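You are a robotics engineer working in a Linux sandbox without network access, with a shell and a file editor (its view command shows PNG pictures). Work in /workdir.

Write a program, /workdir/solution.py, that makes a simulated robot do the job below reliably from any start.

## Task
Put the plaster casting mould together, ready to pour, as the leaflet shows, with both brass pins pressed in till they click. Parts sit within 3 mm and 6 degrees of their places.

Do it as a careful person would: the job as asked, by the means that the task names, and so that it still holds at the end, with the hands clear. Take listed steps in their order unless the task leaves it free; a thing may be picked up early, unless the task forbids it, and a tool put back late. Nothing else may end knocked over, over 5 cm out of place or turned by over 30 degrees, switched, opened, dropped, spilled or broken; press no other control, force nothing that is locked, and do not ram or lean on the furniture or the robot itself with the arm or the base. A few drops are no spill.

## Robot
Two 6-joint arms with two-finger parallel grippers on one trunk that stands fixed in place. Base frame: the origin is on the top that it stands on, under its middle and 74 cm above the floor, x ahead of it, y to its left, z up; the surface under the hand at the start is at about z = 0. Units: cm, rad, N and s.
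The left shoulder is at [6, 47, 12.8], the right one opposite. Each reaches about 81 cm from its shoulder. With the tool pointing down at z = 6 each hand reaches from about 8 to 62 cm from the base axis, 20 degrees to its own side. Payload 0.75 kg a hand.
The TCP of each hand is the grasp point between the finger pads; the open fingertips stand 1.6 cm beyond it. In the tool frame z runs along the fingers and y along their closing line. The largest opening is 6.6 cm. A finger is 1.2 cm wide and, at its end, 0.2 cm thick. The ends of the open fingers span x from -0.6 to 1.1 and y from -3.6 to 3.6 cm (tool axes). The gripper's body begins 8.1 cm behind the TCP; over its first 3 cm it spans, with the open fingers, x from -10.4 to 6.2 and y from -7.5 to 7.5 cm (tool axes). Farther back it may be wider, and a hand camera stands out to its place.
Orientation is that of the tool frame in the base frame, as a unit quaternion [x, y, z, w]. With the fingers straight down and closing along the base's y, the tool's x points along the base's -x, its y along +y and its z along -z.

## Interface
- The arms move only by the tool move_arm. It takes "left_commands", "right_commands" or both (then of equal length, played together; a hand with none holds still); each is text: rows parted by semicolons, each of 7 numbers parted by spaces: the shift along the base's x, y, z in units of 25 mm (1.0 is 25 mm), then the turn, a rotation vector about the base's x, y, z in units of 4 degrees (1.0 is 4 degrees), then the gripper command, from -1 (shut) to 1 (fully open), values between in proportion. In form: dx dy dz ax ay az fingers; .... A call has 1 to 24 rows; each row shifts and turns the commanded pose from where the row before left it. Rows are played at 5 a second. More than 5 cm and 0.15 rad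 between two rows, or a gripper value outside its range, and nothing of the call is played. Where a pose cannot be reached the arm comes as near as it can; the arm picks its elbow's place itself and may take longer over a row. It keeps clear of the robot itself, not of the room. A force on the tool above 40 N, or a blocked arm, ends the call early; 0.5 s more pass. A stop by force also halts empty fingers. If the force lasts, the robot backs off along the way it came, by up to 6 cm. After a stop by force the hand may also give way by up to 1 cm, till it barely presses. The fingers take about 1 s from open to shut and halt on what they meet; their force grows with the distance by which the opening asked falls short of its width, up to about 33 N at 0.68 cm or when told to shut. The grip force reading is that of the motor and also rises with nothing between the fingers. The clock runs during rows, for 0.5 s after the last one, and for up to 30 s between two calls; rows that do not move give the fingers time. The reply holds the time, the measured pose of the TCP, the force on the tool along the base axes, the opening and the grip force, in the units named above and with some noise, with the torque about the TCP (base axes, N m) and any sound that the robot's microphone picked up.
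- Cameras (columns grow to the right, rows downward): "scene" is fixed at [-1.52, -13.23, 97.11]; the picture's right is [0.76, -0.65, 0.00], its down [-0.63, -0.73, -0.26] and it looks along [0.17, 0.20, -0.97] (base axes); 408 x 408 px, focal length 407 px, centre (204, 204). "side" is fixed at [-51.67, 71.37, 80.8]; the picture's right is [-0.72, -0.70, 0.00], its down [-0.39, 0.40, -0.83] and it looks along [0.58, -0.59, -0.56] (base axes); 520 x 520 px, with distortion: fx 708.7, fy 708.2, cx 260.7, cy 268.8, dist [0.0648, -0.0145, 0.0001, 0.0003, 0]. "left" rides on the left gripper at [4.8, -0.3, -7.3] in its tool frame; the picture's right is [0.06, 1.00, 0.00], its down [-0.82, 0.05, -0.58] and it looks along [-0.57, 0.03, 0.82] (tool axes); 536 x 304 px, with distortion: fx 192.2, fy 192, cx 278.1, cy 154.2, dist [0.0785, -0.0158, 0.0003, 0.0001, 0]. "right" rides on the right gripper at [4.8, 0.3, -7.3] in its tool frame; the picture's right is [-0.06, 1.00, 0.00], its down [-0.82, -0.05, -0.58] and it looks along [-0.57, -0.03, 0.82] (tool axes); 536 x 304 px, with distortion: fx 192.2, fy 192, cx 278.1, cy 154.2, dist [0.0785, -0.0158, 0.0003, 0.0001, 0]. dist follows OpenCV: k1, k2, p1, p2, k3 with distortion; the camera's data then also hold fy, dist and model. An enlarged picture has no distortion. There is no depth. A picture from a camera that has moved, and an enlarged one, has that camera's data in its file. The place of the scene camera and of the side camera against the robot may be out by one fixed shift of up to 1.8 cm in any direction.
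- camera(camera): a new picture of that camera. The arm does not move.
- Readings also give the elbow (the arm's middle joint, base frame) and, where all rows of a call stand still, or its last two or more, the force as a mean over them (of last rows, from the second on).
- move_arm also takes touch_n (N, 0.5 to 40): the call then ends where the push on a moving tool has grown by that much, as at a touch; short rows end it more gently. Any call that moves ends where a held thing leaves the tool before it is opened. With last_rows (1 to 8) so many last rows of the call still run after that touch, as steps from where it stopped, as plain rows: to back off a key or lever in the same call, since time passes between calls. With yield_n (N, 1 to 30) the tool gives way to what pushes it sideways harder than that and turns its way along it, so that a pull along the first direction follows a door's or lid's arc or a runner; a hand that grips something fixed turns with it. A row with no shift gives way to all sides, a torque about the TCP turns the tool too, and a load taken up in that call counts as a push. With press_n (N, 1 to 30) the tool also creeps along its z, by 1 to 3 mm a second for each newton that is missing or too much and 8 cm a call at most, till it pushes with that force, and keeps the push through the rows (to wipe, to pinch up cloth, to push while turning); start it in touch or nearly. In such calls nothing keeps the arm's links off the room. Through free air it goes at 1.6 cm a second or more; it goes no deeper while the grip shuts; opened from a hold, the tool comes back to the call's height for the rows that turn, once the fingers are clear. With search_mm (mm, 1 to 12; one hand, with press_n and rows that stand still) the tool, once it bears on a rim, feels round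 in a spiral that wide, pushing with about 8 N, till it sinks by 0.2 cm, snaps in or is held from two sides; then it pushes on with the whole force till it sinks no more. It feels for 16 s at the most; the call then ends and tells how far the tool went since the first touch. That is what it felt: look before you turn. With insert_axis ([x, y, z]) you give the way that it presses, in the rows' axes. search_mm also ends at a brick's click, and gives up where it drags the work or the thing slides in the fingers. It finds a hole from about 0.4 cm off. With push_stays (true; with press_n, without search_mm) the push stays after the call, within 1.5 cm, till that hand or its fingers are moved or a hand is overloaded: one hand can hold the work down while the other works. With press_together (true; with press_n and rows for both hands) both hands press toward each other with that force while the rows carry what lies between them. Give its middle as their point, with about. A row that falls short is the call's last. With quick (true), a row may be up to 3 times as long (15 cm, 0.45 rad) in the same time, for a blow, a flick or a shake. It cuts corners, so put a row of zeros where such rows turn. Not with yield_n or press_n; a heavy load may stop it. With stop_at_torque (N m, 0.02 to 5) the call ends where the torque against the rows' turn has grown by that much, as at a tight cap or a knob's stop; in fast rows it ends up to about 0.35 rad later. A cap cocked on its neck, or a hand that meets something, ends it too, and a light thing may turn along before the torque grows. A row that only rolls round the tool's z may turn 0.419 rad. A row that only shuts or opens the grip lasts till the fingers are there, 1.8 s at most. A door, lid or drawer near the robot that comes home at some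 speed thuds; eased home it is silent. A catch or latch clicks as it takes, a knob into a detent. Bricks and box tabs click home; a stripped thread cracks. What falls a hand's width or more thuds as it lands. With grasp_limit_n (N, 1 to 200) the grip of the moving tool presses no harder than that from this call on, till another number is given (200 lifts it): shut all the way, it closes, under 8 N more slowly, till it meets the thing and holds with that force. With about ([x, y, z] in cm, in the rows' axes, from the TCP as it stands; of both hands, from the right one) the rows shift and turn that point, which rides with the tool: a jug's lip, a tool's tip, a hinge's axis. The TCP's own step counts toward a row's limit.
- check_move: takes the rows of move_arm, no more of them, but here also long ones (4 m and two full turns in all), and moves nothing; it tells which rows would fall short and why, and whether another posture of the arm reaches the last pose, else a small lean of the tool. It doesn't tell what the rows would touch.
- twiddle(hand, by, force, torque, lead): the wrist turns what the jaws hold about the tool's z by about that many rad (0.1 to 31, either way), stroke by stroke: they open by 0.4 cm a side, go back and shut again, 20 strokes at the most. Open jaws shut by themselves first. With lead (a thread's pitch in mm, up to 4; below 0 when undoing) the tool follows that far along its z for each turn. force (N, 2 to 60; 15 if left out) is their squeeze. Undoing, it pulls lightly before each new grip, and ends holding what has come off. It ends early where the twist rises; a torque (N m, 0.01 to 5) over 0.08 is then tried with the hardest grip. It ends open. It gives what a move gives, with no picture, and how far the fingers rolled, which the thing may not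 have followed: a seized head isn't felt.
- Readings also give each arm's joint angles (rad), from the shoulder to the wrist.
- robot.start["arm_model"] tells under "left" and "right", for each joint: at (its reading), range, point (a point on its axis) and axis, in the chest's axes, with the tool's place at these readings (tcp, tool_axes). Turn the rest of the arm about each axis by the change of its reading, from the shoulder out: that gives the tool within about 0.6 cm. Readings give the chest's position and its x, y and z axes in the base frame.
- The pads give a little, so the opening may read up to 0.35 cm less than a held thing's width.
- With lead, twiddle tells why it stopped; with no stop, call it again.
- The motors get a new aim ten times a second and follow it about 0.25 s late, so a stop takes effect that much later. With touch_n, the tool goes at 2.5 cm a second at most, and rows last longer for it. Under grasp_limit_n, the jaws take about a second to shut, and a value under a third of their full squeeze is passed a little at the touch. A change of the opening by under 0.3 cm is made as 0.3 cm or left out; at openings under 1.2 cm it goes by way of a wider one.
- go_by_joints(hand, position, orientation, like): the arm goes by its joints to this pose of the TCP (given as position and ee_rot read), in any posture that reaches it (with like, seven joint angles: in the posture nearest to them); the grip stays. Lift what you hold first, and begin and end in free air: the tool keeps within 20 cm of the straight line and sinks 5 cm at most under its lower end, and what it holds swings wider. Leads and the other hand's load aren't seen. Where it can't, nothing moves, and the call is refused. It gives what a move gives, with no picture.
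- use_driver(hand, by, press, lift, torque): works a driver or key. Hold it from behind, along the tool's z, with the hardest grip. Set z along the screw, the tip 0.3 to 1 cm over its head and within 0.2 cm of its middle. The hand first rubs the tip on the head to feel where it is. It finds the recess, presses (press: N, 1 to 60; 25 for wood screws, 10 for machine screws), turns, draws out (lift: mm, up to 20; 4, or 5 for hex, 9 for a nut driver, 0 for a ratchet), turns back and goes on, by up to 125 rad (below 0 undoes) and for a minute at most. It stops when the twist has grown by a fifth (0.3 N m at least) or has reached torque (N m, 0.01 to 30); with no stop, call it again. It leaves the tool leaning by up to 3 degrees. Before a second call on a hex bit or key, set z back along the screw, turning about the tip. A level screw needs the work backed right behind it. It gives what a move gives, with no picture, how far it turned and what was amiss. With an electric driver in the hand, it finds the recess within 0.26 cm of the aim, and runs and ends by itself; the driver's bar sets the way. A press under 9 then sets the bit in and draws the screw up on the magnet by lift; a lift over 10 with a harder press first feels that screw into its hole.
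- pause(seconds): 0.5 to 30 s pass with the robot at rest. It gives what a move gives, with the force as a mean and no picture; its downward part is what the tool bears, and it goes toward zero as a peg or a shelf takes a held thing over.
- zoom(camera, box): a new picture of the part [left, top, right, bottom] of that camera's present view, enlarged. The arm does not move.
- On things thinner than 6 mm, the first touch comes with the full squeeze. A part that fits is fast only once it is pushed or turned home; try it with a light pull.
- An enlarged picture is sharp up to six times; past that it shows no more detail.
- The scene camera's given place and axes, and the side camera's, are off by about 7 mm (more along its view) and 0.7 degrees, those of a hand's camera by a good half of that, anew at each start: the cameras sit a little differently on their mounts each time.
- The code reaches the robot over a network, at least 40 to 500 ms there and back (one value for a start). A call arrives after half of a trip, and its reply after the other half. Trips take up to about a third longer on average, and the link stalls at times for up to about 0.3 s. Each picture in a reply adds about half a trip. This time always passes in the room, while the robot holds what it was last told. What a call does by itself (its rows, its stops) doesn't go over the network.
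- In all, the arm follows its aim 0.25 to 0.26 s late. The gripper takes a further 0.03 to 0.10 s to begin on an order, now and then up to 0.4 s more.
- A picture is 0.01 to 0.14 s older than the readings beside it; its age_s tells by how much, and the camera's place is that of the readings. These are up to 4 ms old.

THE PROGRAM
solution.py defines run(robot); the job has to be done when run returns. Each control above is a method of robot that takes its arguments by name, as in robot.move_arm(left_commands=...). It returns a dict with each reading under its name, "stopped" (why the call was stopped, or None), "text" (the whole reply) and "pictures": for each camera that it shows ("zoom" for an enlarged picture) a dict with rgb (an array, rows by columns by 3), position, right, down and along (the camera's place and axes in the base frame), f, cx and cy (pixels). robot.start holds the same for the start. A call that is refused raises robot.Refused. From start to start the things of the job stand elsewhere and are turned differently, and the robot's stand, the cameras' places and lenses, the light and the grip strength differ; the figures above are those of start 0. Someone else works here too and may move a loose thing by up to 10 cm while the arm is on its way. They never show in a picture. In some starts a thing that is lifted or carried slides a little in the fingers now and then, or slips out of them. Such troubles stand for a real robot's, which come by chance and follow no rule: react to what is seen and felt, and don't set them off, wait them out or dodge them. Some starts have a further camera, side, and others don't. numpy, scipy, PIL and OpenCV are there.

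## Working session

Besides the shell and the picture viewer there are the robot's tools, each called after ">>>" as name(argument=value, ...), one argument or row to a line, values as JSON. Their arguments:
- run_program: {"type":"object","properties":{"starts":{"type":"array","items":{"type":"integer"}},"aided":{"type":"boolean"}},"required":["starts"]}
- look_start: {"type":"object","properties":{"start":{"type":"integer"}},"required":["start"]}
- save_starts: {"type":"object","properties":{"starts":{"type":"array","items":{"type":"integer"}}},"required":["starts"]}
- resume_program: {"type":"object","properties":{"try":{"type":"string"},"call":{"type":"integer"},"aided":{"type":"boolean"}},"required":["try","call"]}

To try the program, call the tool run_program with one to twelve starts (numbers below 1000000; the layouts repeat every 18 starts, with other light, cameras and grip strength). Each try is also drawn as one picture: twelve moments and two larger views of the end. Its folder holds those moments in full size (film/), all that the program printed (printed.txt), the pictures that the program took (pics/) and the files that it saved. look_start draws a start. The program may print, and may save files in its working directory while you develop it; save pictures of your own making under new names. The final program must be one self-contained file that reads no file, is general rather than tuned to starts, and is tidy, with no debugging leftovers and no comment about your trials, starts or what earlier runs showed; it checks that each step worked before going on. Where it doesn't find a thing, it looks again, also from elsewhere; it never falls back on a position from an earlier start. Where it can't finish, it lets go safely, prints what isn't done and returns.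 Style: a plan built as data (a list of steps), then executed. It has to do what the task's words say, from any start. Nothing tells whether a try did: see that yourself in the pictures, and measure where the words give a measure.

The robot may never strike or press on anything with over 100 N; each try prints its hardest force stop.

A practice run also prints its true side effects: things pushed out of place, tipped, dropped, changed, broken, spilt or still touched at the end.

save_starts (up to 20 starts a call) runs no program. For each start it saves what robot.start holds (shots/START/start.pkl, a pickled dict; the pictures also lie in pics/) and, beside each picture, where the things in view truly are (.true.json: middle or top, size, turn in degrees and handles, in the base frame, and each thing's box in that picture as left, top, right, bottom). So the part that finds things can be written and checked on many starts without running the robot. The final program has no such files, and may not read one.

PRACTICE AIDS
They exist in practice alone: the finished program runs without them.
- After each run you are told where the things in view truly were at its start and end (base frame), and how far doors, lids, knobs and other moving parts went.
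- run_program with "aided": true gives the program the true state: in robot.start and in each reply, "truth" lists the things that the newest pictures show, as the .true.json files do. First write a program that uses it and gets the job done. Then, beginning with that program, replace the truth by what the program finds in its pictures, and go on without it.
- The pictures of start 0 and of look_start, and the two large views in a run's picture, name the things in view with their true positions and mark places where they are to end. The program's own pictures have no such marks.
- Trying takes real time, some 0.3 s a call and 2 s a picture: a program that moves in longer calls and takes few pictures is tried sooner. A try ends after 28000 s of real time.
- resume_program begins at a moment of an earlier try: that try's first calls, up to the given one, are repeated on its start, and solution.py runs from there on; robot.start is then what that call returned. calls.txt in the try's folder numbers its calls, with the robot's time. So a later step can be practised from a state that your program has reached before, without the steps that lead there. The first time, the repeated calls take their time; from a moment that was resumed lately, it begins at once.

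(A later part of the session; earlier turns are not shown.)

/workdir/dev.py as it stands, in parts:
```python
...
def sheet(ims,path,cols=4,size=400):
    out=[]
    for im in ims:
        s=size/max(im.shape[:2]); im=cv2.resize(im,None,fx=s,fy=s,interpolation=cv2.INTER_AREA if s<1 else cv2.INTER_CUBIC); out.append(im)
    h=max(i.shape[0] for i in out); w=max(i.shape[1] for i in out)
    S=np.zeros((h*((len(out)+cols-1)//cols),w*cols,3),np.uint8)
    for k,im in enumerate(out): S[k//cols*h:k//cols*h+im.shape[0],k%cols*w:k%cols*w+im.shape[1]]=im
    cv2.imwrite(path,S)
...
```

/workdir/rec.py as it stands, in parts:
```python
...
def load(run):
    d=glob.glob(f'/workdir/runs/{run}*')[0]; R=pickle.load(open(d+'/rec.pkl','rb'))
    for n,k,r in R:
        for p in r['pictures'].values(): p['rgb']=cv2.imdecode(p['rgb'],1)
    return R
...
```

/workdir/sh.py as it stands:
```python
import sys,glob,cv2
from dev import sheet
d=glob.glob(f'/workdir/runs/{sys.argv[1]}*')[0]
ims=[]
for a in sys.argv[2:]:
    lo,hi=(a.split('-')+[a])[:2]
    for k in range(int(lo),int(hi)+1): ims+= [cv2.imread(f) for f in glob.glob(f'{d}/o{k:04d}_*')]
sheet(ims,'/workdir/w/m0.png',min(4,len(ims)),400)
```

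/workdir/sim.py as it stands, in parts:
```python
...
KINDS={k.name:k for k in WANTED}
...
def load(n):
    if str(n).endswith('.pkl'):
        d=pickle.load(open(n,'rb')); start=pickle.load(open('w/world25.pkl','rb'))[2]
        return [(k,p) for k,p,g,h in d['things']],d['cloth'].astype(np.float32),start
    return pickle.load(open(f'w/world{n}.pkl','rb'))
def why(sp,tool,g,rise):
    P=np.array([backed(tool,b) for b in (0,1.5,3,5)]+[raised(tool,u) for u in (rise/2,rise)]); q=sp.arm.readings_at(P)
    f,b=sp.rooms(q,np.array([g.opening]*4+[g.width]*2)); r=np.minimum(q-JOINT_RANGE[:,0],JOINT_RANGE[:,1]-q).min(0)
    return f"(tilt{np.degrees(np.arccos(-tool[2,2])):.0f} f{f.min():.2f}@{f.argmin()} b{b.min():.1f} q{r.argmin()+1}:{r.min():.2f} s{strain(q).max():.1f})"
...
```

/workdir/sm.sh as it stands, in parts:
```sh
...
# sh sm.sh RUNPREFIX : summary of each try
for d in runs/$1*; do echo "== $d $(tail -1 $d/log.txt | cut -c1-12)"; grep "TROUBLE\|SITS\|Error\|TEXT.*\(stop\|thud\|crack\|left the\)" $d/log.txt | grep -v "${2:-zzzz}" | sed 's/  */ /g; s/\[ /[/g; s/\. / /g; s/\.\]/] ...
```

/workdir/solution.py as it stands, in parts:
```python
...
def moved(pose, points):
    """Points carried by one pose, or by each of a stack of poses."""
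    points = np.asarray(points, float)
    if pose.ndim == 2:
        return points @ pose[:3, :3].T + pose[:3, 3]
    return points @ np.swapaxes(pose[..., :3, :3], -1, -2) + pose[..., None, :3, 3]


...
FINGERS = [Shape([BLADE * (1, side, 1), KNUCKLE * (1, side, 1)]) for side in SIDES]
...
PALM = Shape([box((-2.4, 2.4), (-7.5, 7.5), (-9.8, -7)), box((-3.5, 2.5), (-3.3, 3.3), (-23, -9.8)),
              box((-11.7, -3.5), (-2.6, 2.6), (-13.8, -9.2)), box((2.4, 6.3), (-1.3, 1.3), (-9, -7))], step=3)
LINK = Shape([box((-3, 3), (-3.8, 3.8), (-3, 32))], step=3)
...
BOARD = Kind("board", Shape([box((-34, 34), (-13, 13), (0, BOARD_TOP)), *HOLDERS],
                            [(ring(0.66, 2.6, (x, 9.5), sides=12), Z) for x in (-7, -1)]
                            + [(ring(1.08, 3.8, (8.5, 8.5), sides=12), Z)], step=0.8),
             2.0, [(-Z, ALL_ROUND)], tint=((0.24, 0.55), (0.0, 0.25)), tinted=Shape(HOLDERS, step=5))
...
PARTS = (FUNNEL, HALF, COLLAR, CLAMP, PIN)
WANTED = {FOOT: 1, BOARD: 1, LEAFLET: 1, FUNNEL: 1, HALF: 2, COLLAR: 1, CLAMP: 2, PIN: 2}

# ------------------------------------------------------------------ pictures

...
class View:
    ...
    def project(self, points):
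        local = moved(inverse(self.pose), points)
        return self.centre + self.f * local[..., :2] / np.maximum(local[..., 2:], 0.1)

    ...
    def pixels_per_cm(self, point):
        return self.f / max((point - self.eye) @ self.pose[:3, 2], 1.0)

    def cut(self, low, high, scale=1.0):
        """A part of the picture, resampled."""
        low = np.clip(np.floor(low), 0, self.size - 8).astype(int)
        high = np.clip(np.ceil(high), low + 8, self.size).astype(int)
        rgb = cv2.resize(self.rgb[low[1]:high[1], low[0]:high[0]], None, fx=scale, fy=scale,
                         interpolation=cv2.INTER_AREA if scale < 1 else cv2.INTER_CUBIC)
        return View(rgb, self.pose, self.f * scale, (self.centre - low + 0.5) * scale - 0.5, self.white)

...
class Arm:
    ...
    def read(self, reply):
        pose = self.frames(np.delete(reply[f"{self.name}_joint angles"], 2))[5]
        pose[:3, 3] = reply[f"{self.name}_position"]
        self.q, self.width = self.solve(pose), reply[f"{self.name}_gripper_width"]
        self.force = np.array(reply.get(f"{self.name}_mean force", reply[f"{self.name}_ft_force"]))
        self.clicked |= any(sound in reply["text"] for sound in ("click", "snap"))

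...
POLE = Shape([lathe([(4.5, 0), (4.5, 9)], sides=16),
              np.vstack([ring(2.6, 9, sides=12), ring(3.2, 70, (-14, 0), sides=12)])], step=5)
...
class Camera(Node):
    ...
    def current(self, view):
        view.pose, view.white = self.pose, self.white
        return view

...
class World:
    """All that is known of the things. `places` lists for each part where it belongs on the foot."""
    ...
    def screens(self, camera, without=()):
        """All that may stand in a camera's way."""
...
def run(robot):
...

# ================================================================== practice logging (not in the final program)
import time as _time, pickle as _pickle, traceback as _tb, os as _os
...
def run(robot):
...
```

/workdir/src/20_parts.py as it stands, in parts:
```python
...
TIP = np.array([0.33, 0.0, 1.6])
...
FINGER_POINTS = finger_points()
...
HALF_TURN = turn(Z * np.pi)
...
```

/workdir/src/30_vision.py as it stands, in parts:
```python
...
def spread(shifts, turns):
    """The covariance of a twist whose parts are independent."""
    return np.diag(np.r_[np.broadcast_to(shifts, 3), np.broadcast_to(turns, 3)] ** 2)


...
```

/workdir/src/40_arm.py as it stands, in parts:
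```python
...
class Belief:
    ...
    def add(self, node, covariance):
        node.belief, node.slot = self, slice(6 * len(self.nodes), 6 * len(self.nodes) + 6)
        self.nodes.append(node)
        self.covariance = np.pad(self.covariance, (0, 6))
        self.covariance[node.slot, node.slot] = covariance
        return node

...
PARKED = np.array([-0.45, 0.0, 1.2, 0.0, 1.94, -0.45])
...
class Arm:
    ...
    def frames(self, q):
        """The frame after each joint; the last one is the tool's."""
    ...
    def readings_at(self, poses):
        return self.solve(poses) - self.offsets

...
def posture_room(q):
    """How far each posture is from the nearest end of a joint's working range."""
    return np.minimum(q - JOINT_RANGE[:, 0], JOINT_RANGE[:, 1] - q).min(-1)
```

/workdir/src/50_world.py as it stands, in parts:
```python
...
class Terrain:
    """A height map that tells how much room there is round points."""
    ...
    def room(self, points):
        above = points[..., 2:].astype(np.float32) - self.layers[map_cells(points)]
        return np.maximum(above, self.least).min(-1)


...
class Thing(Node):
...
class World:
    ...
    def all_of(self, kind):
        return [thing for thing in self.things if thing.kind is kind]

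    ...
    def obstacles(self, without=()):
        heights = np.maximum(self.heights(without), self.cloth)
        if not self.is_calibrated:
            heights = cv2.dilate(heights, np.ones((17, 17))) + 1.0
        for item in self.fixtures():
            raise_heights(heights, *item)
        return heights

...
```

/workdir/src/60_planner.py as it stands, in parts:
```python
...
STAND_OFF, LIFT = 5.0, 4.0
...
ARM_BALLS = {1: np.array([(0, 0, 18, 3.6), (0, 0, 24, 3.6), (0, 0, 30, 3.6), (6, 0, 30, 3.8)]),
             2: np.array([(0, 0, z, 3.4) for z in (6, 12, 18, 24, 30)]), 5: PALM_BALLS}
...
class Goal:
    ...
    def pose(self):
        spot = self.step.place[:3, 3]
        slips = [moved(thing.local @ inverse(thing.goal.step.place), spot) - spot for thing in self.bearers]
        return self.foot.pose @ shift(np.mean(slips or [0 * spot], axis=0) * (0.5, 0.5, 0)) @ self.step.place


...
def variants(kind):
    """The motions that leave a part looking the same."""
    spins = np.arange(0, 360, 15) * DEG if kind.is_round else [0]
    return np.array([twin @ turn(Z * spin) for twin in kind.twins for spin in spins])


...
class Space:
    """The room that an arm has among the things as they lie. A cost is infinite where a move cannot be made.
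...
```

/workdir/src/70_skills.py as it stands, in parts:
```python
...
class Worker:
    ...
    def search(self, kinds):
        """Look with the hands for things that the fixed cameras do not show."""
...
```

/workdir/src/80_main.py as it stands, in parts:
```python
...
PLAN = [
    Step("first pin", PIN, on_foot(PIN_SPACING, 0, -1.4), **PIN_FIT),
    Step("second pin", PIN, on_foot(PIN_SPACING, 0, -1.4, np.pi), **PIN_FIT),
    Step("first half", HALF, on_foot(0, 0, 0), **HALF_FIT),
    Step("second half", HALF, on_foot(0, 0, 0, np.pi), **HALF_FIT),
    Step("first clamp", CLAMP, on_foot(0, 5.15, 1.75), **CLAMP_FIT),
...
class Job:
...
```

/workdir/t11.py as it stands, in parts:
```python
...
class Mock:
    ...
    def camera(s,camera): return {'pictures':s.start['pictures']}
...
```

View /workdir/w/m0.png

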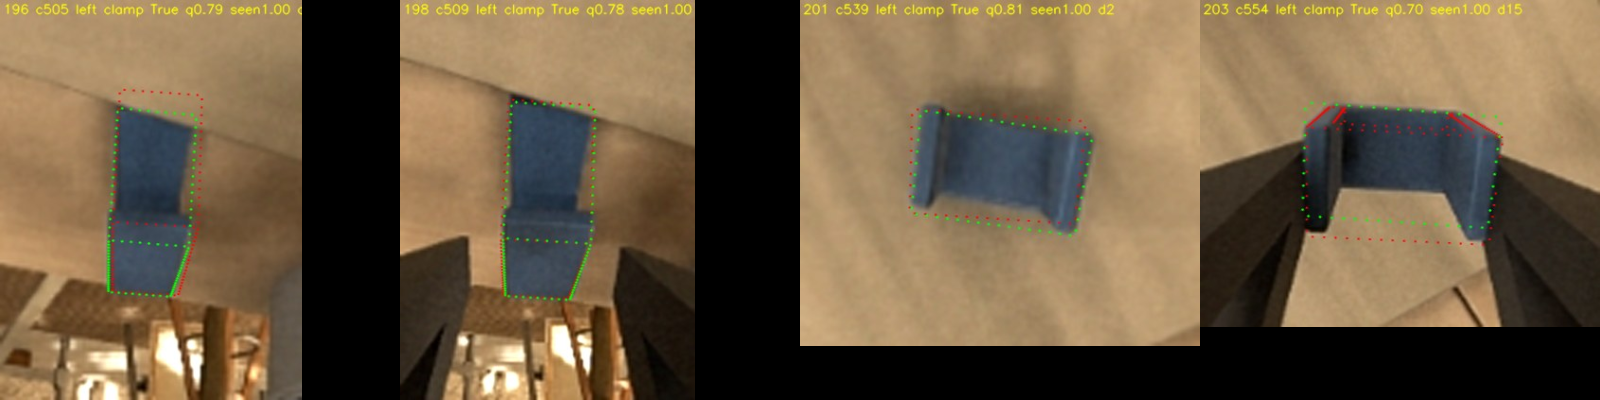

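```bash
cd /workdir && cp solution.py w/sol019.py && mkdir -p w/obs && cat > replay.py <<'E'
"""Replay a recorded try with the program that made it; keep every observation.  python3 replay.py w/sol019.py 019_start12 ..."""
import sys,glob,pickle,os,cv2,numpy as np
src=open(sys.argv[1]).read().split("# ================================================================== practice logging")[0]
exec(compile(src,'sol','exec'))
class End(BaseException): pass
class Refused(Exception): pass
class R:
    def __init__(s,rec): s.rec,s.n,s.Refused=rec,0,Refused; s.start=s.get(0)
    def get(s,i):
        r=dict(s.rec[i][2]); r['pictures']={c:{**p,'rgb':cv2.imdecode(p['rgb'],1)} for c,p in r['pictures'].items()}; return r
    def __getattr__(s,name):
        def call(**k):
            s.n+=1
            if s.n>=len(s.rec) or s.rec[s.n][0]!=name: raise End()
            return s.get(s.n)
        return call
OBS=World.observe
for run_ in sys.argv[2:]:
    d=glob.glob(f'runs/{run_}')[0]; robot=R(pickle.load(open(d+'/rec.pkl','rb'))); out=[]
    def ob(self,camera,view,thing,*a,**k):
        r=OBS(self,camera,view,thing,*a,**k)
        if thing.kind in PARTS and r is not None:
            v=camera.current(view); f=sys._getframe(1); st=[]
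            while f: st.append(f.f_code.co_name); f=f.f_back
            if 'review' not in st:
                px=v.project(moved(thing.pose,thing.kind.shape.corners)); m=3*v.pixels_per_cm(thing.middle); v=v.cut(px.min(0)-m,px.max(0)+m)
                names={id(k.shape):k.name for k in WANTED}|{id(BOARD.tinted):'holders',id(FINGERS[0]):'f0',id(FINGERS[1]):'f1',id(PALM):'palm',id(LINK):'link',id(POLE):'pole'}
                out.append(dict(n=robot.n,cam=camera.name,kind=thing.kind.name,id=thing.slot.start,r=r,pose=thing.pose,stack=st[:6],view=(v.rgb,v.pose,v.f,v.centre,v.white),screens=[(names[id(s)],p,m) for s,p,m in self.screens(camera,[thing])]))
        return r
    World.observe=ob
    try: run(robot)
    except End: pass
    print(run_,robot.n,len(robot.rec),len(out),flush=True); pickle.dump(out,open(f'w/obs/{run_}.pkl','wb'))
E
(python3 replay.py w/sol019.py 019_start12 019_start11 019_start4 019_start10 019_start17 > w/r1.txt 2>&1 & python3 replay.py w/sol019.py 019_start13 019_start14 019_start15 019_start16 019_start9 > w/r2.txt 2>&1 &) ; sleep 1; echo started
```

```text
started
```

```bash
cd /workdir && cat > t24.py <<'E'
from dev import *
import sim,types
things,cloth,start=sim.load(sys.argv[1]); d=pickle.load(open(sys.argv[1],'rb'))
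job=Job(types.SimpleNamespace(start=start,Refused=Exception),PLAN); w=job.world; w.cloth=cloth
for k,p in things: w.things.append(w.belief.add(Thing(sim.KINDS[k],p),spread(.1,.01)))
for a,(q,o,*_) in zip(w.arms,d['arms']): a.calibrated=True; a.q=q; a.offsets=o
for t in w.things: print(t.kind.name,t.middle,t.pose[:3,2])
t=w.all_of(sim.KINDS[sys.argv[2]])[int(sys.argv[3]) if len(sys.argv)>3 else 0]; T=Terrain(w.obstacles([t]))
for a in w.arms:
    sp=Space(a,T); V=variants(t.kind)
    for g in t.kind.grasps[::2]:
        tools=t.pose@V@g.pose; tools=np.r_[tools,tools@HALF_TURN]; q=a.readings_at(tools); k=posture_room(q).argmax()
        print(a.name,f'{np.degrees(np.arccos(-g.pose[2,2])):.0f} w{g.width}',sim.why(sp,tools[k],g,LIFT),q[k])
E
python3 t24.py runs/019_start9/world0635.pkl collar; python3 -c "
import json;[print(t) for t in json.load(open('shots/9/pics/000_scene.true.json'))['things'] if 'collar' in t['name']]"
```

```text
foot [56.24 -7.8   2.57] [0. 0. 1.]
board [52.24 -7.66  1.9 ] [-0. -0.  1.]
leaflet [24.09  1.22 13.09] [-0. -0.  1.]
funnel [50.03 11.93  3.61] [-0.01  0.02  1.  ]
half [ 56.14 -11.27   9.04] [ 0. -0.  1.]
half [56.45 -4.29  9.06] [ 0. -0.  1.]
collar [67.33  4.68  2.32] [ 0.3  -0.01  0.95]
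clamp [51.17 -7.67  7.7 ] [-0.  0.  1.]
clamp [61.24 -8.05  7.79] [-0.01  0.    1.  ]
pin [56.51 -2.34  4.53] [0. 0. 1.]
pin [ 56.03 -13.21   4.58] [ 0.01 -0.    1.  ]
right 0 w5.4 (tilt18 f-7.32@0 b-2.5 q3:-0.31 sinf) [0.63 1.27 0.19 0.28 1.9  0.78]
right 15 w5.4 (tilt33 f-5.89@0 b-2.6 q3:-0.31 sinf) [0.59 1.3  0.19 0.48 2.06 0.82]
right 30 w5.4 (tilt48 f-1.99@0 b-5.6 q3:-0.31 sinf) [0.56 1.34 0.19 0.69 2.21 0.89]
right 45 w5.4 (tilt63 f-0.24@0 b-6.6 q3:-0.31 sinf) [0.54 1.39 0.19 0.93 2.33 1.02]
right 60 w5.4 (tilt78 f-0.02@0 b-8.6 q5:-0.34 sinf) [0.52 1.44 0.19 1.22 2.42 1.2 ]
left 0 w5.4 (tilt18 f-6.47@0 b0.9 q3:-0.30 sinf) [0.57 1.26 0.2  0.13 1.93 0.5 ]
left 15 w5.4 (tilt33 f-4.91@0 b-0.1 q3:-0.30 sinf) [0.54 1.29 0.2  0.25 2.14 0.53]
left 30 w5.4 (tilt48 f-3.27@0 b-1.2 q3:-0.30 sinf) [0.52 1.33 0.2  0.41 2.32 0.6 ]
left 45 w5.4 (tilt62 f-3.91@0 b-3.8 q3:-0.30 sinf) [0.47 1.38 0.2  0.76 2.38 1.02]
left 60 w5.4 (tilt46 f0.67@0 b1.7 q3:-0.03 s7.1) [ 0.57  1.13  0.55  0.21  0.66 -0.1 ]
{'name': 'plaster collar', 'centre': [67.8, 5.1, 2.4], 'size': [5.4, 5.4, 3.2], 'yaw': 95.0, 'tilt': 19, 'foot_top_z': [-0.1, 4.9], 'box': [194, 229, 209, 245]}
```

```bash
cd /workdir && grep -h "SITS.*clamp" runs/01[89]*/log.txt | sed 's/  */ /g; s/\[ /[/g; s/ footerr.*//; s/.*SITS //' | paste - - | cut -c1-150; for s in 5 11; do grep -n "SITS.*clamp" runs/019_start$s/log.txt | cut -c1-80; done
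```

```text
first clamp [0.6 -0.2 -0.6] 0.5deg TRUE [-0. -1. 0.] t0	second clamp [1.6 -1.9 -0.4] 0.5deg TRUE [2. -2. 1.] t0
second clamp [0.1 0.5 -1.2] 0.1deg TRUE [0. 1. 1.] t0	first clamp [-0.6 -1.3 -0. ] 0.2deg TRUE [-1. -1. 1.] t0
second clamp [-0.1 1.6 -0.1] 0.3deg TRUE [0. 2. 0.] t0	first clamp [-0.4 7.9 -0.1] 0.9deg TRUE [-0. 8. 1.] t0
first clamp [-0.6 3.2 0.4] 1.1deg TRUE [-1. 3. 1.] t0	first clamp [1. -0.9 0.4] 0.9deg TRUE [1. -1. 1.] t0
second clamp [0.7 1.5 -0. ] 0.1deg TRUE [1. 1. 0.] t0	first clamp [1.8 1.1 0.7] 1.1deg TRUE [1. 1. 1.] t0
first clamp [1.2 -0.2 -0.1] 0.7deg TRUE [2. 0. 1.] t0	second clamp [0.2 2.9 -1.1] 1.3deg TRUE [-1. 2. 33.] t180
second clamp [0.9 0.1 15. ] 5.2deg TRUE [-0. 1. 33.] t180	second clamp [-6.3 0.2 10.3] 7.8deg TRUE [-0. 1. 33.] t180
first clamp [0.8 0.1 0.6] 0.7deg TRUE [0. 0. 1.] t0	second clamp [2. 1.6 11.6] 0.4deg TRUE [4. 1. 32.] t180
second clamp [-4.7 -1.9 0.7] 6.2deg 	first clamp [0.5 -1.8 -0.3] 0.7deg TRUE [1. -3. 1.] t0
second clamp [0.8 0.4 0.2] 1.0deg TRUE [1. 0. 0.] t0	first clamp [0.7 -1.8 -0.5] 0.4deg TRUE [1. -2. 0.] t0
second clamp [0.6 -0.6 0.3] 0.6deg TRUE [2. -0. 1.] t0	first clamp [0.5 -1.7 0.3] 0.6deg TRUE [1. -2. 1.] t0
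second clamp [0.1 4.8 0.1] 0.4deg TRUE [-0. 3. 0.] t0	second clamp [-0.6 0. -0.1] 0.4deg TRUE [-1. -1. 0.] t0
first clamp [0.3 0.2 0. ] 0.3deg TRUE [1. 0. 1.] t0	second clamp [-1. 1.6 0. ] 0.2deg TRUE [-1. 1. 0.] t0
first clamp [0.6 0.4 -0.6] 1.1deg TRUE [1. 0. 1.] t0	second clamp [1.2 -1.6 -0.3] 0.2deg TRUE [2. -2. 0.] t0
first clamp [0.8 -1.9 0.2] 2.4deg TRUE [1. -1. 0.] t0	second clamp [-0.3 1.9 0.3] 0.1deg TRUE [0. 2. 1.] t0
first clamp [-1.3 -2.1 0.5] 0.2deg TRUE [-2. -2. 0.] t0	first clamp [-0.9 -0.6 -0.7] 0.3deg TRUE [-1. -0. 0.] t0
second clamp [-0.5 1.5 0.8] 0.5deg TRUE [-1. 2. 1.] t0	
425: 395  648.1     SITS first clamp [-1.3 -2.1  0.5] 0.2deg TRUE [-2. -2.  0.] 
852: 885 1557.2     SITS first clamp [1.8 1.1 0.7] 1.1deg TRUE [1. 1. 1.] t0 foo
```

```bash
cd /workdir && for s in 12 14; do grep -B7 "did not get" runs/019_start$s/log.txt | grep -v "None" | sed 's/  */ /g; s/ sd \[.*//' | cut -c1-260; done; grep -h "> pick T(pin" runs/019_start14/log.txt | sed 's/  */ /g' | cut -c1-150
```

```text
 204 366.5 jaws 4.90 -> 4.9
 205 368.2 settle 1 calls miss mm [ 0.7 -0.3 -1.4] 0.5deg
 206 368.2 o94 right pin True q0.66 seen1.00 d0 mm [ 0.1 -0. 0.2] deg [-0.1 -0.1 0.1]
 209 372.1 settle 3 calls miss mm [ 0. -0.2 -0.1] 0.3deg
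 213 376.9 push 1.38 lim 4 -> 0.34 -2,0,-2.0|1,1,3 -2,0,-2.2|2,0,6 -3,0,-2.3|5,2,10 -2,0,-2.2|0,2,1
 213 376.9 jaws 4.90 -> 4.9
 213 376.9 TROUBLE the fingers did not get the pin
 256 481.6 o98 right funnel True q0.94 seen0.02 d0 mm [0.2 0.1 0.4] deg [ 0.1 -0. -0. ]
 257 484.7 jaws 2.10 -> 2.14
 260 489.7 settle 3 calls miss mm [-1.6 -0.3 -0.4] 0.4deg
 261 489.7 o99 right pin True q0.91 seen1.00 d1 mm [0.3 0.2 0.1] deg [ 0.2 0. -0.1]
 264 494.6 settle 3 calls miss mm [-0.1 0.8 -0.3] 0.6deg
 268 500.7 push 1.35 lim 4 -> 0.14 0,1,-0.9|-6,-7,3 0,1,-0.9|-8,-9,5 0,1,-0.9|-7,-9,9 0,1,-0.9|-2,-2,1
 268 500.7 jaws 2.11 -> 2.11
 268 500.7 TROUBLE the fingers did not get the pin
--
 285 527.9 o110 right foot True q0.59 seen0.07 d1 mm [-0.2 0.1 -0.1] deg [-0.1 -0. 0.2]
 286 530.8 jaws 2.10 -> 2.14
 288 534.3 settle 2 calls miss mm [0.5 1.2 1.3] 0.5deg
 289 534.3 o111 right pin True q0.91 seen1.00 d1 mm [ 0.1 -0.2 -0.2] deg [ 0.2 -0.2 0. ]
 298 548.0 settle 9 calls miss mm [ 2.9 -0.7 2.1] 0.5deg
 301 553.0 push 1.68 lim 4 -> 0.06 0,1,-0.1|1,0,4 0,1,-0.2|2,-2,9 -0,1,-0.1|-3,-2,-0
 302 554.6 jaws 2.14 -> 2.14
 302 554.6 TROUBLE the fingers did not get the pin
 46 127.3 > pick T(pin@[41.2 -3.7 1.8] cost 8.5 right lean 90 w4.0 stop P([ 52.2 -37.6 1.8] z[-0.5 0.87 0. ] x[-0. 0. -1.]))
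 78 195.6 > pick T(pin@[ 51.2 -36. 1.8] cost 1.8 right lean 47 w1.2 )
 252 465.0 > pick T(pin@[38.9 -7. 1.6] cost 11.2 right lean 60 w1.2 )
 281 510.1 > pick T(pin@[39. -6.9 1.7] cost 14.3 right lean 60 w1.2 )
 315 564.1 > pick T(pin@[39. -6.9 1.7] cost 15.4 right lean 90 w1.2 stop P([ 57.4 -24.6 1.8] z[-0.94 0.34 0. ] x[-0. 0. -1.]))
 352 657.5 > pick T(pin@[ 55.4 -23.8 1.8] cost 1.9 right lean 47 w1.2 )
```

```bash
cd /workdir && for p in "5 385 395" "14 0 0" "15 0 0"; do set -- $p; grep -B22 -m1 "SITS first clamp" runs/019_start$1/log.txt | grep "push\|settle\|clamp True\|SITS\|let_go\|inspect\|jaws" | sed 's/  */ /g; s/ sd \[.*//' | cut -c1-250; echo; done; cat w/r1.txt w/r2.txt
```

```text
 381 632.8 settle 2 calls miss mm [ 0.1 -0. -1.2] 0.4deg
 382 632.8 o192 right clamp True q0.85 seen0.98 d0 mm [-0.1 -0.1 -0.1] deg [0.1 0.1 0. ]
 383 634.5 settle 1 calls miss mm [ 0.1 -0.1 -0.2] 0.4deg
 388 640.5 push 1.18 lim 5 -> 1.16 -0,-1,-2.5|0,1,1 -1,-1,-5.1|0,1,2 -1,-1,-7.4|0,1,2 -1,-1,-9.5|-0,1,2 -1,-1,-11.6|0,1,2
 388 640.5 > let_go right foot@[ 16.1 -12.5 2.5]
 389 642.1 jaws 2.70 -> 2.71
 391 646.3 > inspect right clamp@[15.9 -7.4 10.1]
 392 648.1 jaws 6.60 -> 6.6
 393 648.1 o199 right clamp True q0.83 seen1.00 d1 mm [0.4 0.3 0.1] deg [ 0. -0. -0.]
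 393 648.1 o201 right clamp True q0.85 seen0.75 d6 mm [-1.3 -2.3 0.1] deg [0. 0. 0.]
 394 648.1 o203 scene clamp True q0.83 seen0.98 d1 mm [ 0.2 -0.4 0.3] deg [-0.1 0.1 0.5]
 395 648.1 o205 side clamp True q0.85 seen0.75 d1 mm [ 0. -0.1 0.2] deg [-0. 0.1 -0.4]
 395 648.1 SITS first clamp [-1.3 -2.1 0.5] 0.2deg TRUE [-2. -2. 0.] t0 footerr [-5. 0. -1.]

 704 1240.2 settle 1 calls miss mm [-0.1 0.3 -0.1] 0.3deg
 727 1274.3 push 4.09 lim 5 -> 3.68 -0,1,-2.0|1,1,1 0,1,-3.4|1,1,2 -1,1,-6.3|1,2,1 -0,1,-8.3|1,1,2 -0,0,-9.6|1,1,2 -1,1,-11.2|2,1,2 -0,1,-12.7|0,-0,2 -0,0,-15.0|1,1,2 -1,1,-17.0|1,1,2 -0,1,-18.7|1,0,3 -0,1,-20.8|2,1,2 -0,1,-22.8|2,1,2 -0,1,-25.8|0,-1
 727 1274.3 > let_go right foot@[55.6 -7.9 2.6]
 728 1276.2 jaws 4.00 -> 4.06
 730 1280.7 > inspect right clamp@[50.5 -7.8 7.7]
 731 1283.2 jaws 6.60 -> 6.56
 732 1283.2 o253 right clamp True q0.80 seen0.93 d2 mm [ 1.4 0.5 -0.2] deg [ 0. -0.4 0.4]
 733 1283.2 o255 scene clamp True q0.89 seen0.56 d3 mm [ 0.7 0.2 -1.3] deg [0. 0.1 0.2]
 734 1283.2 o257 side clamp True q0.90 seen0.62 d5 mm [ 0.2 -0.3 1.4] deg [0.2 0.2 0.1]
 734 1283.2 SITS first clamp [ 0.5 -1.8 -0.3] 0.7deg TRUE [ 1. -3. 1.] t0 footerr [ 1. 1. -0.]

 686 1257.7 settle 7 calls miss mm [ 0. 0.3 -0.2] 0.5deg
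 700 1275.0 push 4.08 lim 5 -> 3.61 0,1,-3.0|2,1,2 0,1,-6.0|2,2,2 1,0,-8.2|2,2,2 1,0,-8.5|1,0,3 -1,-0,-15.8|1,1,2 -0,0,-19.4|3,2,2 -1,0,-23.6|3,3,1 0,0,-24.3|1,1,2 0,0,-24.8|1,0,2 -1,-1,-33.5|0,-1,0 1,0,-35.9|1,1,4 1,0,-36.0|1,1,5 1,1,-36.1|2,2,10 0,
 700 1275.0 > let_go right foot@[55.2 -8.9 2.6]
 701 1276.6 jaws 4.00 -> 4.07
 703 1280.6 > inspect right clamp@[50.1 -8.6 7.7]
 704 1282.4 jaws 6.60 -> 6.57
 705 1282.4 o274 right clamp True q0.81 seen0.30 d0 mm [-0.2 -0.2 0.2] deg [-0. 0. -0.1]
 705 1282.4 o275 right clamp True q0.80 seen0.93 d1 mm [ 1.2 0.1 -0.3] deg [ 0. 0.1 -0.5]
 706 1282.4 o277 scene clamp True q0.89 seen0.64 d1 mm [ 0.4 -0. -0.9] deg [-0. -0. 0.2]
 707 1282.4 o278 side clamp True q0.87 seen0.02 d3 mm [0.2 0.5 0.8] deg [-0.1 0. -0.2]
 707 1282.4 SITS first clamp [ 0.7 -1.8 -0.5] 0.4deg TRUE [ 1. -2. 0.] t0 footerr [-3. -2. -0.]
```

```bash
cd /workdir && cat w/r1.txt w/r2.txt; ls runs/019_start5/world*.pkl runs/019_start11/world*.pkl | tr '\n' ' '; sed -i 's/^for t in w.things: print.*/print([(t.kind.name,t.middle) for t in w.all_of(sim.KINDS[sys.argv[2]])])/; s/for g in t.kind.grasps\[::2\]:/for g in t.kind.grasps[:int((sys.argv+[99])[4]):2]:/' t24.py; f=$(ls runs/019_start5/world*.pkl | tail -1); python3 t24.py $f clamp 0 38 | cut -c1-110 | grep -v sinf; python3 t24.py $f clamp 1 38 | cut -c1-110 | grep -v sinf | head -1
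```

```text
Looking afresh, since the fingers did not get the pin
Looking afresh, since the collar seems to have been moved
Looking afresh, since the second clamp does not go in
Looking afresh, since the second clamp does not go in
019_start12 817 935 230
Looking afresh, since the second clamp does not go in
Looking afresh, since the left arm was stopped: it fell short
019_start13 701 934 166
runs/019_start11/world0043.pkl runs/019_start11/world0470.pkl runs/019_start11/world0481.pkl runs/019_start11/world0885.pkl runs/019_start11/world0895.pkl runs/019_start11/world0902.pkl runs/019_start11/world0909.pkl runs/019_start11/world0916.pkl runs/019_start11/world0923.pkl runs/019_start11/world0930.pkl runs/019_start5/world0039.pkl runs/019_start5/world0395.pkl runs/019_start5/world0405.pkl runs/019_start5/world0412.pkl runs/019_start5/world0419.pkl runs/019_start5/world0425.pkl runs/019_start5/world0435.pkl runs/019_start5/world0442.pkl runs/019_start5/world0449.pkl [('clamp', array([15.79, -7.6 ,  7.72])), ('clamp', array([ 8.8 , 14.04,  3.23]))]
right 0 w3.1 (tilt1 f-0.12@0 b2.6 q1:-0.03 s6.1) [ 1.35  0.24  1.69 -0.08  1.2   2.89]
right 15 w3.1 (tilt15 f-1.41@0 b2.0 q1:0.01 s1.8) [1.31 0.09 1.92 0.03 0.87 2.79]
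right 23 w3.1 (tilt23 f-2.51@0 b1.3 q1:0.04 s0.4) [1.28 0.03 2.04 0.13 0.69 2.69]
right 30 w3.1 (tilt30 f-3.18@0 b0.7 q1:0.06 s0.2) [ 1.26 -0.02  2.14  0.28  0.54  2.54]
right 45 w3.1 (tilt45 f-3.89@0 b-0.7 q5:0.04 s1.5) [ 1.2  -0.06  2.33  1.09  0.32  1.71]
right 60 w3.1 (tilt60 f-4.76@0 b-0.8 q5:0.15 s0.6) [ 1.14 -0.01  2.49  2.1   0.51  0.66]
right 75 w3.1 (tilt75 f-5.48@0 b-1.0 q1:0.22 s0.0) [1.1  0.15 2.58 2.42 0.95 0.29]
right 90 w3.1 (tilt90 f-6.79@0 b-4.4 q3:0.22 s0.0) [1.08 0.4  2.59 2.5  1.43 0.11]
right 23 w3.1 (tilt23 f-1.64@0 b-0.1 q1:0.03 s0.6) [ 1.29  0.04  2.01  0.13  0.71 -0.44]
right 45 w3.1 (tilt45 f-3.65@0 b-0.7 q5:0.04 s1.4) [ 1.21 -0.06  2.31  1.03  0.32 -1.36]
right 0 w3.1 (tilt1 f0.12@0 b3.2 q1:-0.04 s6.3) [ 1.36  0.24  1.67 -0.08  1.22  2.9 ]
right 19 w3.1 (tilt19 f-1.08@0 b2.1 q1:0.02 s1.1) [1.3  0.06 1.96 0.07 0.8  2.75]
right 22 w3.1 (tilt22 f-1.59@0 b2.0 q1:0.03 s0.6) [1.29 0.03 2.01 0.11 0.73 2.71]
right 25 w3.1 (tilt25 f-1.75@0 b1.7 q1:0.04 s0.2) [1.28 0.01 2.05 0.16 0.67 2.66]
right 28 w3.1 (tilt28 f-2.22@0 b1.4 q1:0.05 s0.1) [ 1.27 -0.01  2.1   0.22  0.6   2.6 ]
right 32 w3.1 (tilt32 f-2.76@0 b1.0 q1:0.07 s0.2) [ 1.25 -0.03  2.15  0.32  0.52  2.5 ]
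right 0 w1.8 (tilt1 f-1.81@0 b2.8 q1:-0.03 s5.4) [ 1.35  0.25  1.67 -0.08  1.21  1.32]
right 15 w1.8 (tilt15 f-2.22@0 b2.2 q1:0.09 s0.0) [1.23 0.32 1.6  0.17 1.33 1.13]
right 30 w1.8 (tilt30 f-2.82@0 b1.6 q1:0.20 s0.0) [1.12 0.41 1.53 0.37 1.48 0.99]
left 0 w3.1 (tilt1 f0.12@0 b2.5 q1:-0.09 s16.5) [ 1.41  0.77  0.82 -0.04  1.51  3.  ]
left 15 w3.1 (tilt15 f0.38@0 b2.5 q1:-0.07 s12.5) [1.39 0.54 1.25 0.01 1.05 2.96]
left 23 w3.1 (tilt23 f0.38@0 b2.8 q1:-0.06 s10.7) [1.38 0.45 1.43 0.05 0.82 2.92]
left 30 w3.1 (tilt30 f0.38@0 b3.6 q1:-0.06 s9.3) [1.38 0.39 1.57 0.11 0.62 2.86]
left 45 w3.1 (tilt45 f0.38@0 b3.1 q5:-0.05 s10.5) [1.36 0.32 1.81 0.54 0.23 2.43]
left 60 w3.1 (tilt60 f0.38@0 b1.4 q5:-0.11 s21.4) [1.34 0.33 1.99 2.35 0.25 0.62]
left 75 w3.1 (tilt75 f0.38@0 b-1.0 q1:-0.01 s3.3) [1.33 0.42 2.09 2.74 0.66 0.23]
left 90 w3.1 (tilt90 f0.38@0 b-4.6 q1:-0.00 s2.9) [1.32 0.57 2.11 2.83 1.07 0.13]
left 23 w3.1 (tilt23 f0.38@0 b3.0 q1:-0.07 s11.1) [ 1.39  0.47  1.39  0.05  0.84 -0.22]
left 45 w3.1 (tilt45 f0.38@0 b4.0 q1:-0.04 s8.5) [ 1.36  0.33  1.79  0.5   0.25 -0.66]
left 0 w3.1 (tilt1 f0.08@0 b3.0 q1:-0.09 s17.0) [ 1.41  0.78  0.77 -0.04  1.54  3.  ]
left 19 w3.1 (tilt19 f0.12@0 b2.9 q1:-0.07 s11.7) [1.39 0.49 1.33 0.03 0.95 2.95]
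left 22 w3.1 (tilt22 f0.12@0 b3.4 q1:-0.07 s11.0) [1.39 0.46 1.39 0.05 0.86 2.93]
left 25 w3.1 (tilt25 f0.12@0 b3.2 q1:-0.06 s10.4) [1.38 0.43 1.46 0.07 0.78 2.91]
left 28 w3.1 (tilt28 f0.12@0 b4.0 q1:-0.06 s9.7) [1.38 0.41 1.52 0.09 0.7  2.89]
left 32 w3.1 (tilt32 f0.12@0 b4.0 q1:-0.05 s9.0) [1.37 0.38 1.59 0.13 0.58 2.84]
left 0 w1.8 (tilt1 f-1.81@0 b2.8 q1:-0.09 s15.9) [ 1.41  0.79  0.77 -0.04  1.54  1.42]
[('clamp', array([15.79, -7.6 ,  7.72])), ('clamp', array([ 8.8 , 14.04,  3.23]))]
```

```bash
cd /workdir && cat > t25.py <<'E'
from dev import *
import sim,types
things,cloth,start=sim.load(sys.argv[1]); d=pickle.load(open(sys.argv[1],'rb'))
job=Job(types.SimpleNamespace(start=start,Refused=Exception),PLAN); w=job.world; w.cloth=cloth
for k,p in things: w.things.append(w.belief.add(Thing(sim.KINDS[k],p),spread(.1,.01)))
for a,(q,o,wd,*_) in zip(w.arms,d['arms']):
    a.calibrated=True; a.q=q; a.offsets=o; a.width=wd
    if np.abs(q-PARKED).max()<.2: continue
    near=min((t for t in w.things if t.kind in PARTS),key=lambda t:np.linalg.norm(t.middle-moved(a.pose,TIP)))
    T=Terrain(w.obstacles([near])); F=a.frames(q+o); print(a.name,q,'tool',a.pose[:3,3],'z',a.pose[:3,2],'x',a.pose[:3,0],near.kind.name,near.middle,near.pose[:3,2])
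    f=FINGER_POINTS+Y*wd/2; P=moved(F[5],np.r_[f,f*(1,-1,1)]); r=T.room(P); print(' fingers',[(r[k].round(2),P[k]) for k in np.argsort(r)[:2]])
    for k,b in ARM_BALLS.items():
        P=moved(F[k],b[:,:3]); r=T.room(P)-b[:,3]; print(' link',k,[(r[j].round(1),b[j],P[j]) for j in np.argsort(r)[:2]])
print([(t.kind.name,t.middle) for t in w.things])
E
python3 t25.py runs/019_start14/world0268.pkl;python3 t25.py runs/019_start12/world0213.pkl; python3 sh.py 019_start14 97 99 111; cp w/m0.png w/m1.png;  python3 sh.py 019_start12 92-94; python3 -c "
from dev import *
sheet([cv2.imread('w/m1.png'),cv2.imread('w/m0.png')],'w/m0.png',1,1100)"; python3 -c "
import json;[print(n,t['name'],t['centre'],t['yaw'],t['tilt']) for n in (14,12) for t in json.load(open(f'shots/{n}/pics/000_scene.true.json'))['things'] if 'pin' in t['name'] or 'leaf' in t['name']]"
```

```text
right [0.66 0.53 1.6  0.71 0.9  1.07] tool [39.54 -8.29  3.48] z [-0.14  0.54 -0.83] x [-0.64  0.59  0.49] pin [38.98 -6.93  1.67] [ 0.61 -0.79 -0.01]
 fingers [(np.float32(0.12), array([40.4 , -7.18,  2.64])), (np.float32(0.12), array([40.58, -7.04,  2.7 ]))]
 link 1 [(np.float64(7.8), array([ 0. ,  0. , 18. ,  3.6]), array([ 13.17, -41.5 ,  28.37])), (np.float64(13.0), array([ 0. ,  0. , 24. ,  3.6]), array([ 15.56, -39.67,  33.55]))]
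 link 2 [(np.float64(10.0), array([ 0. ,  0. , 18. ,  3.4]), array([ 34.21, -25.36,  26.33])), (np.float64(11.9), array([ 0. ,  0. , 12. ,  3.4]), array([ 30.15, -28.48,  29.47]))]
 link 5 [(np.float64(1.6), array([ -9.2,  -0.8, -11.4,   2.6]), array([ 46.39, -20.39,   8.16])), (np.float64(1.6), array([ 1.1, -6.2, -8.4,  1.6]), array([ 35.31, -15.9 ,   9.34]))]
[('foot', array([55.66, -7.99,  2.6 ])), ('board', array([51.69, -7.89,  1.89])), ('leaflet', array([26.96, -0.09, 13.09])), ('funnel', array([50.89, 12.46,  3.55])), ('half', array([61.8 , 15.02,  6.32])), ('half', array([ 52.96, -26.15,   6.33])), ('collar', array([43.13, 16.6 ,  2.79])), ('clamp', array([ 43.44, -38.74,   3.19])), ('clamp', array([ 41.46, -29.3 ,   3.2 ])), ('pin', array([55.64, -2.59,  4.61])), ('pin', array([38.98, -6.93,  1.67]))]
right [ 1.21  0.42  1.94  0.76  1.28 -2.39] tool [  4.73 -12.26   2.48] z [-0.71 -0.09 -0.7 ] x [ 0.69  0.11 -0.71] pin [  3.34 -12.47   0.61] [-0.14  0.99  0.01]
 fingers [(np.float32(0.12), array([  5.25, -14.7 ,   1.18])), (np.float32(0.12), array([  5.31, -15.08,   1.17]))]
 link 1 [(np.float64(8.7), array([ 0. ,  0. , 18. ,  3.6]), array([  8.44, -40.11,  29.25])), (np.float64(14.1), array([ 0. ,  0. , 24. ,  3.6]), array([  9.25, -37.82,  34.73]))]
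 link 2 [(np.float64(7.0), array([ 0. ,  0. , 30. ,  3.4]), array([ 18.92, -10.52,  16.46])), (np.float64(11.3), array([ 0. ,  0. , 24. ,  3.4]), array([ 17.52, -14.49,  20.73]))]
 link 5 [(np.float64(0.5), array([ 1.1,  6.2, -8.4,  1.6]), array([ 12.33, -17.54,   7.44])), (np.float64(1.5), array([ 1.1,  3.1, -8.4,  1.6]), array([ 11.89, -14.47,   7.5 ]))]
[('foot', array([16.27,  2.44,  2.61])), ('board', array([18.36, -2.47,  1.86])), ('leaflet', array([ 43.84, -12.19,  13.17])), ('funnel', array([ 17.83, -16.49,   3.59])), ('half', array([ 13.82, -25.6 ,   6.3 ])), ('half', array([18.61, 19.16,  6.33])), ('collar', array([ 26.42, -21.41,   2.8 ])), ('clamp', array([12.27, 34.36,  1.55])), ('clamp', array([28.79, 19.93,  3.19])), ('pin', array([  3.34, -12.47,   0.61])), ('pin', array([11.  ,  3.63,  4.64]))]
14 locating pin [41.2, -3.8, 1.8] -71.0 90
14 locating pin [38.9, -7.1, 1.8] 38.0 90
14 mould leaflet [25.2, -0.6, 13.3] 90.0 0
12 locating pin [27.6, -15.0, 1.8] -141.0 90
12 locating pin [4.1, -12.4, 0.6] -171.0 90
12 mould leaflet [46.2, -12.6, 13.3] -92.0 0
```

View /workdir/w/m0.png

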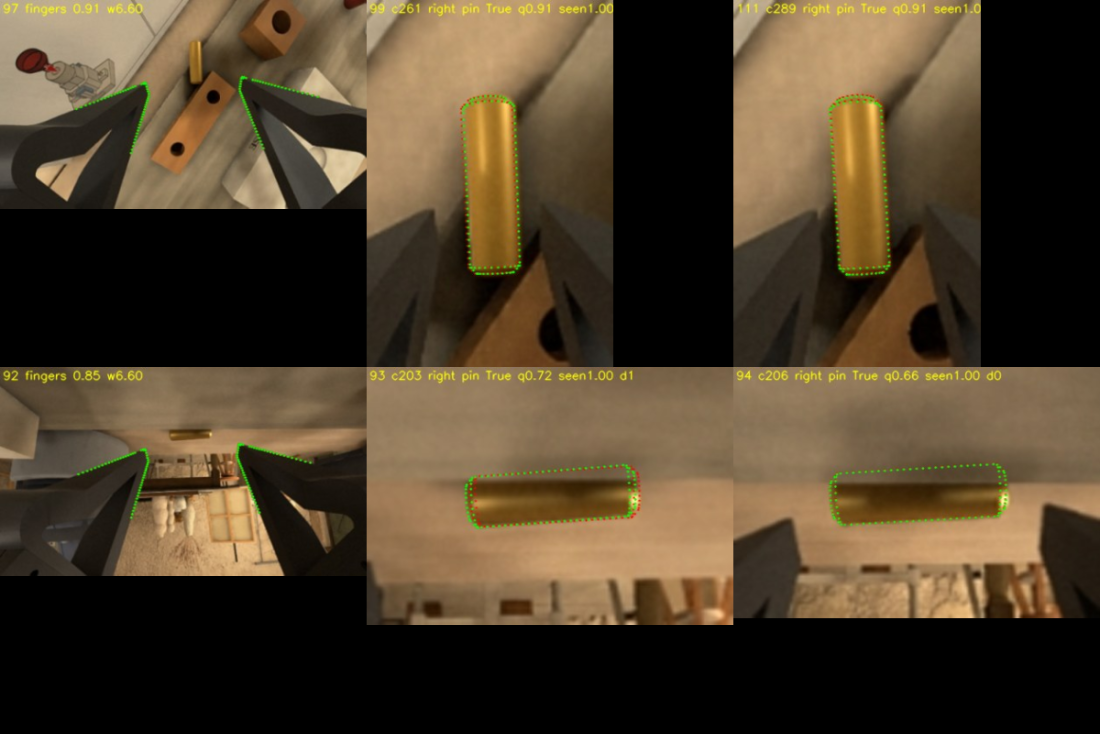

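```bash
cd /workdir && awk '$1>=95 && $1<=230' runs/019_start14/log.txt | grep "push\|settle\|SITS\|> put\|> press" | sed 's/  */ /g; s/ sd \[.*//' | cut -c1-200 | head -32; cat w/r1.txt w/r2.txt | grep start
```

```text
 96 227.9 > put right G([55.76 -2.56 2.61])
 105 245.4 settle 4 calls miss mm [-0.3 0.4 0.5] 0.1deg
 108 249.3 settle 2 calls miss mm [0.5 0.3 0.7] 0.3deg
 114 257.2 settle 5 calls miss mm [0.5 0.1 0. ] 0.3deg
 118 263.5 push 1.25 lim 5 -> 0.24 1,1,-2.3|0,-0,2 2,1,-2.4|1,-0,4 2,1,-2.4|-4,-3,7 1,2,-1.4|-0,-0,-0
 122 269.8 settle 3 calls miss mm [-0.8 0.5 0.4] 0.2deg
 132 283.5 settle 9 calls miss mm [ 0.6 -0.3 -0.9] 0.6deg
 140 294.4 settle 7 calls miss mm [-0. -0.3 -0.1] 1.2deg
 145 302.2 push 1.24 lim 5 -> 0.23 1,-0,-1.2|1,1,2 1,-0,-2.1|2,2,3 1,-0,-2.2|1,1,4 1,-0,-2.3|-1,-0,7 -0,-1,-2.2|-4,-2,-1
 149 308.6 settle 3 calls miss mm [-0.1 0.9 1. ] 0.6deg
 159 322.4 settle 9 calls miss mm [-1.1 -0.7 -1.5] 1.0deg
 162 326.2 settle 2 calls miss mm [0. 0.1 0.4] 1.0deg
 166 332.8 push 1.29 lim 5 -> 0.26 1,-1,-2.5|-2,-2,2 1,-0,-2.6|-1,-2,4 1,0,-2.6|2,1,7 1,1,-1.9|-0,-0,-1
 169 337.8 settle 2 calls miss mm [-0.2 -1.1 -0.9] 0.5deg
 172 341.5 settle 2 calls miss mm [ 0.3 -0.4 -0.3] 0.3deg
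 181 353.9 settle 8 calls miss mm [-0.6 -0.4 -2.1] 0.1deg
 184 358.9 push 1.04 lim 5 -> 0.02 1,-0,-0.2|-2,-2,4 1,0,-0.2|1,-0,8 1,-0,-0.1|-5,-3,-1
 188 365.4 settle 3 calls miss mm [1. 0.4 0.3] 0.1deg
 190 367.4 settle 1 calls miss mm [-0.6 0.5 0.3] 0.2deg
 199 379.9 settle 8 calls miss mm [-0.4 -1. -0. ] 0.7deg
 203 386.3 push 1.25 lim 5 -> 0.24 2,0,-2.2|1,-0,3 2,1,-2.4|2,1,5 3,1,-2.4|-2,-1,7 3,1,-2.1|-0,-0,-1
 209 395.8 settle 5 calls miss mm [0.2 0.1 0.5] 0.4deg
 214 402.3 settle 4 calls miss mm [-0.3 -0.1 0.5] 0.6deg
 216 404.4 settle 1 calls miss mm [ 0.1 -0. 0.1] 0.5deg
 223 415.3 push 1.26 lim 5 -> 1.08 -1,-1,-3.0|1,-0,1 -1,-0,-3.1|-2,-2,3 -0,-0,-5.4|2,1,5 0,0,-7.5|1,1,5 -0,0,-10.2|3,2,6 -0,-0,-10.8|-0,-1,6 -1,-0,-10.7|-5,-2,-2
 230 425.2 SITS first pin [0.5 0.6 5.5] 0.5deg TRUE [1. 1. 6.] t178 footerr [2. 1. 0.]
 230 425.2 > press pin@[55.7 -2.5 5.2]
019_start12 817 935 230
019_start13 701 934 166
```

```bash
cd /workdir && cat > t26.py <<'E'
import glob,re,sys,collections
R=collections.defaultdict(list)
for d in sorted(sum((glob.glob(f'runs/{a}*') for a in sys.argv[1:]),[])):
    step=None; cur=None
    for l in open(d+'/log.txt'):
        if '> advance' in l: step=l.split()[-1]
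        if '> put' in l: cur=[]; R[step].append((d.split('start')[1],cur))
        if '> let_go' in l or 'TROUBLE' in l: cur=None
        m=re.search(r'push (\S+) lim 5 -> (\S+)',l)
        if m and cur is not None: cur.append(float(m[2]))
for k,v in R.items(): print(k,len(v),' '.join(f"{s}:{len(c)}" + (str(c[:3]).replace(' ','') if len(c)>1 else '') for s,c in v if len(c)!=1))
E
python3 t26.py 018 019; cat w/r1.txt w/r2.txt | grep start
```

```text
pin 37 2:3[0.35,0.51,1.13] 6:2[0.47,1.23] 7:2[0.28,1.18] 8:6[0.41,0.46,0.35] 10:2[0.18,1.15] 11:2[0.49,1.17] 11:2[0.49,1.2] 12:4[0.46,0.57,0.37] 12:2[0.44,0.93] 13:2[0.36,1.19] 14:6[0.24,0.23,0.26] 14:4[0.45,0.63,0.62] 16:4[0.24,0.24,0.24] 4:6[0.23,0.27,0.27]
half 34 0:4[0.62,0.45,0.14] 0:0 2:0 13:6[0.3,0.34,0.35] 14:2[0.36,2.75] 16:4[0.62,0.41,0.37] 3:2[0.33,2.83] 3:0 9:5[0.47,0.36,0.55]
clamp 39 8:2[0.65,0.81] 8:0 8:2[0.63,0.14] 12:6[0.32,0.43,0.35] 12:6[0.33,0.4,0.45] 13:6[0.23,0.38,0.35] 13:0 13:6[0.29,0.5,0.46] 17:0 3:2[0.52,3.73]
collar 9 14:2[0.54,0.98]
funnel 9 16:3[0.66,0.59,2.29]
019_start12 817 935 230
019_start11 460 931 90
019_start13 701 934 166
019_start14 807 928 150
```

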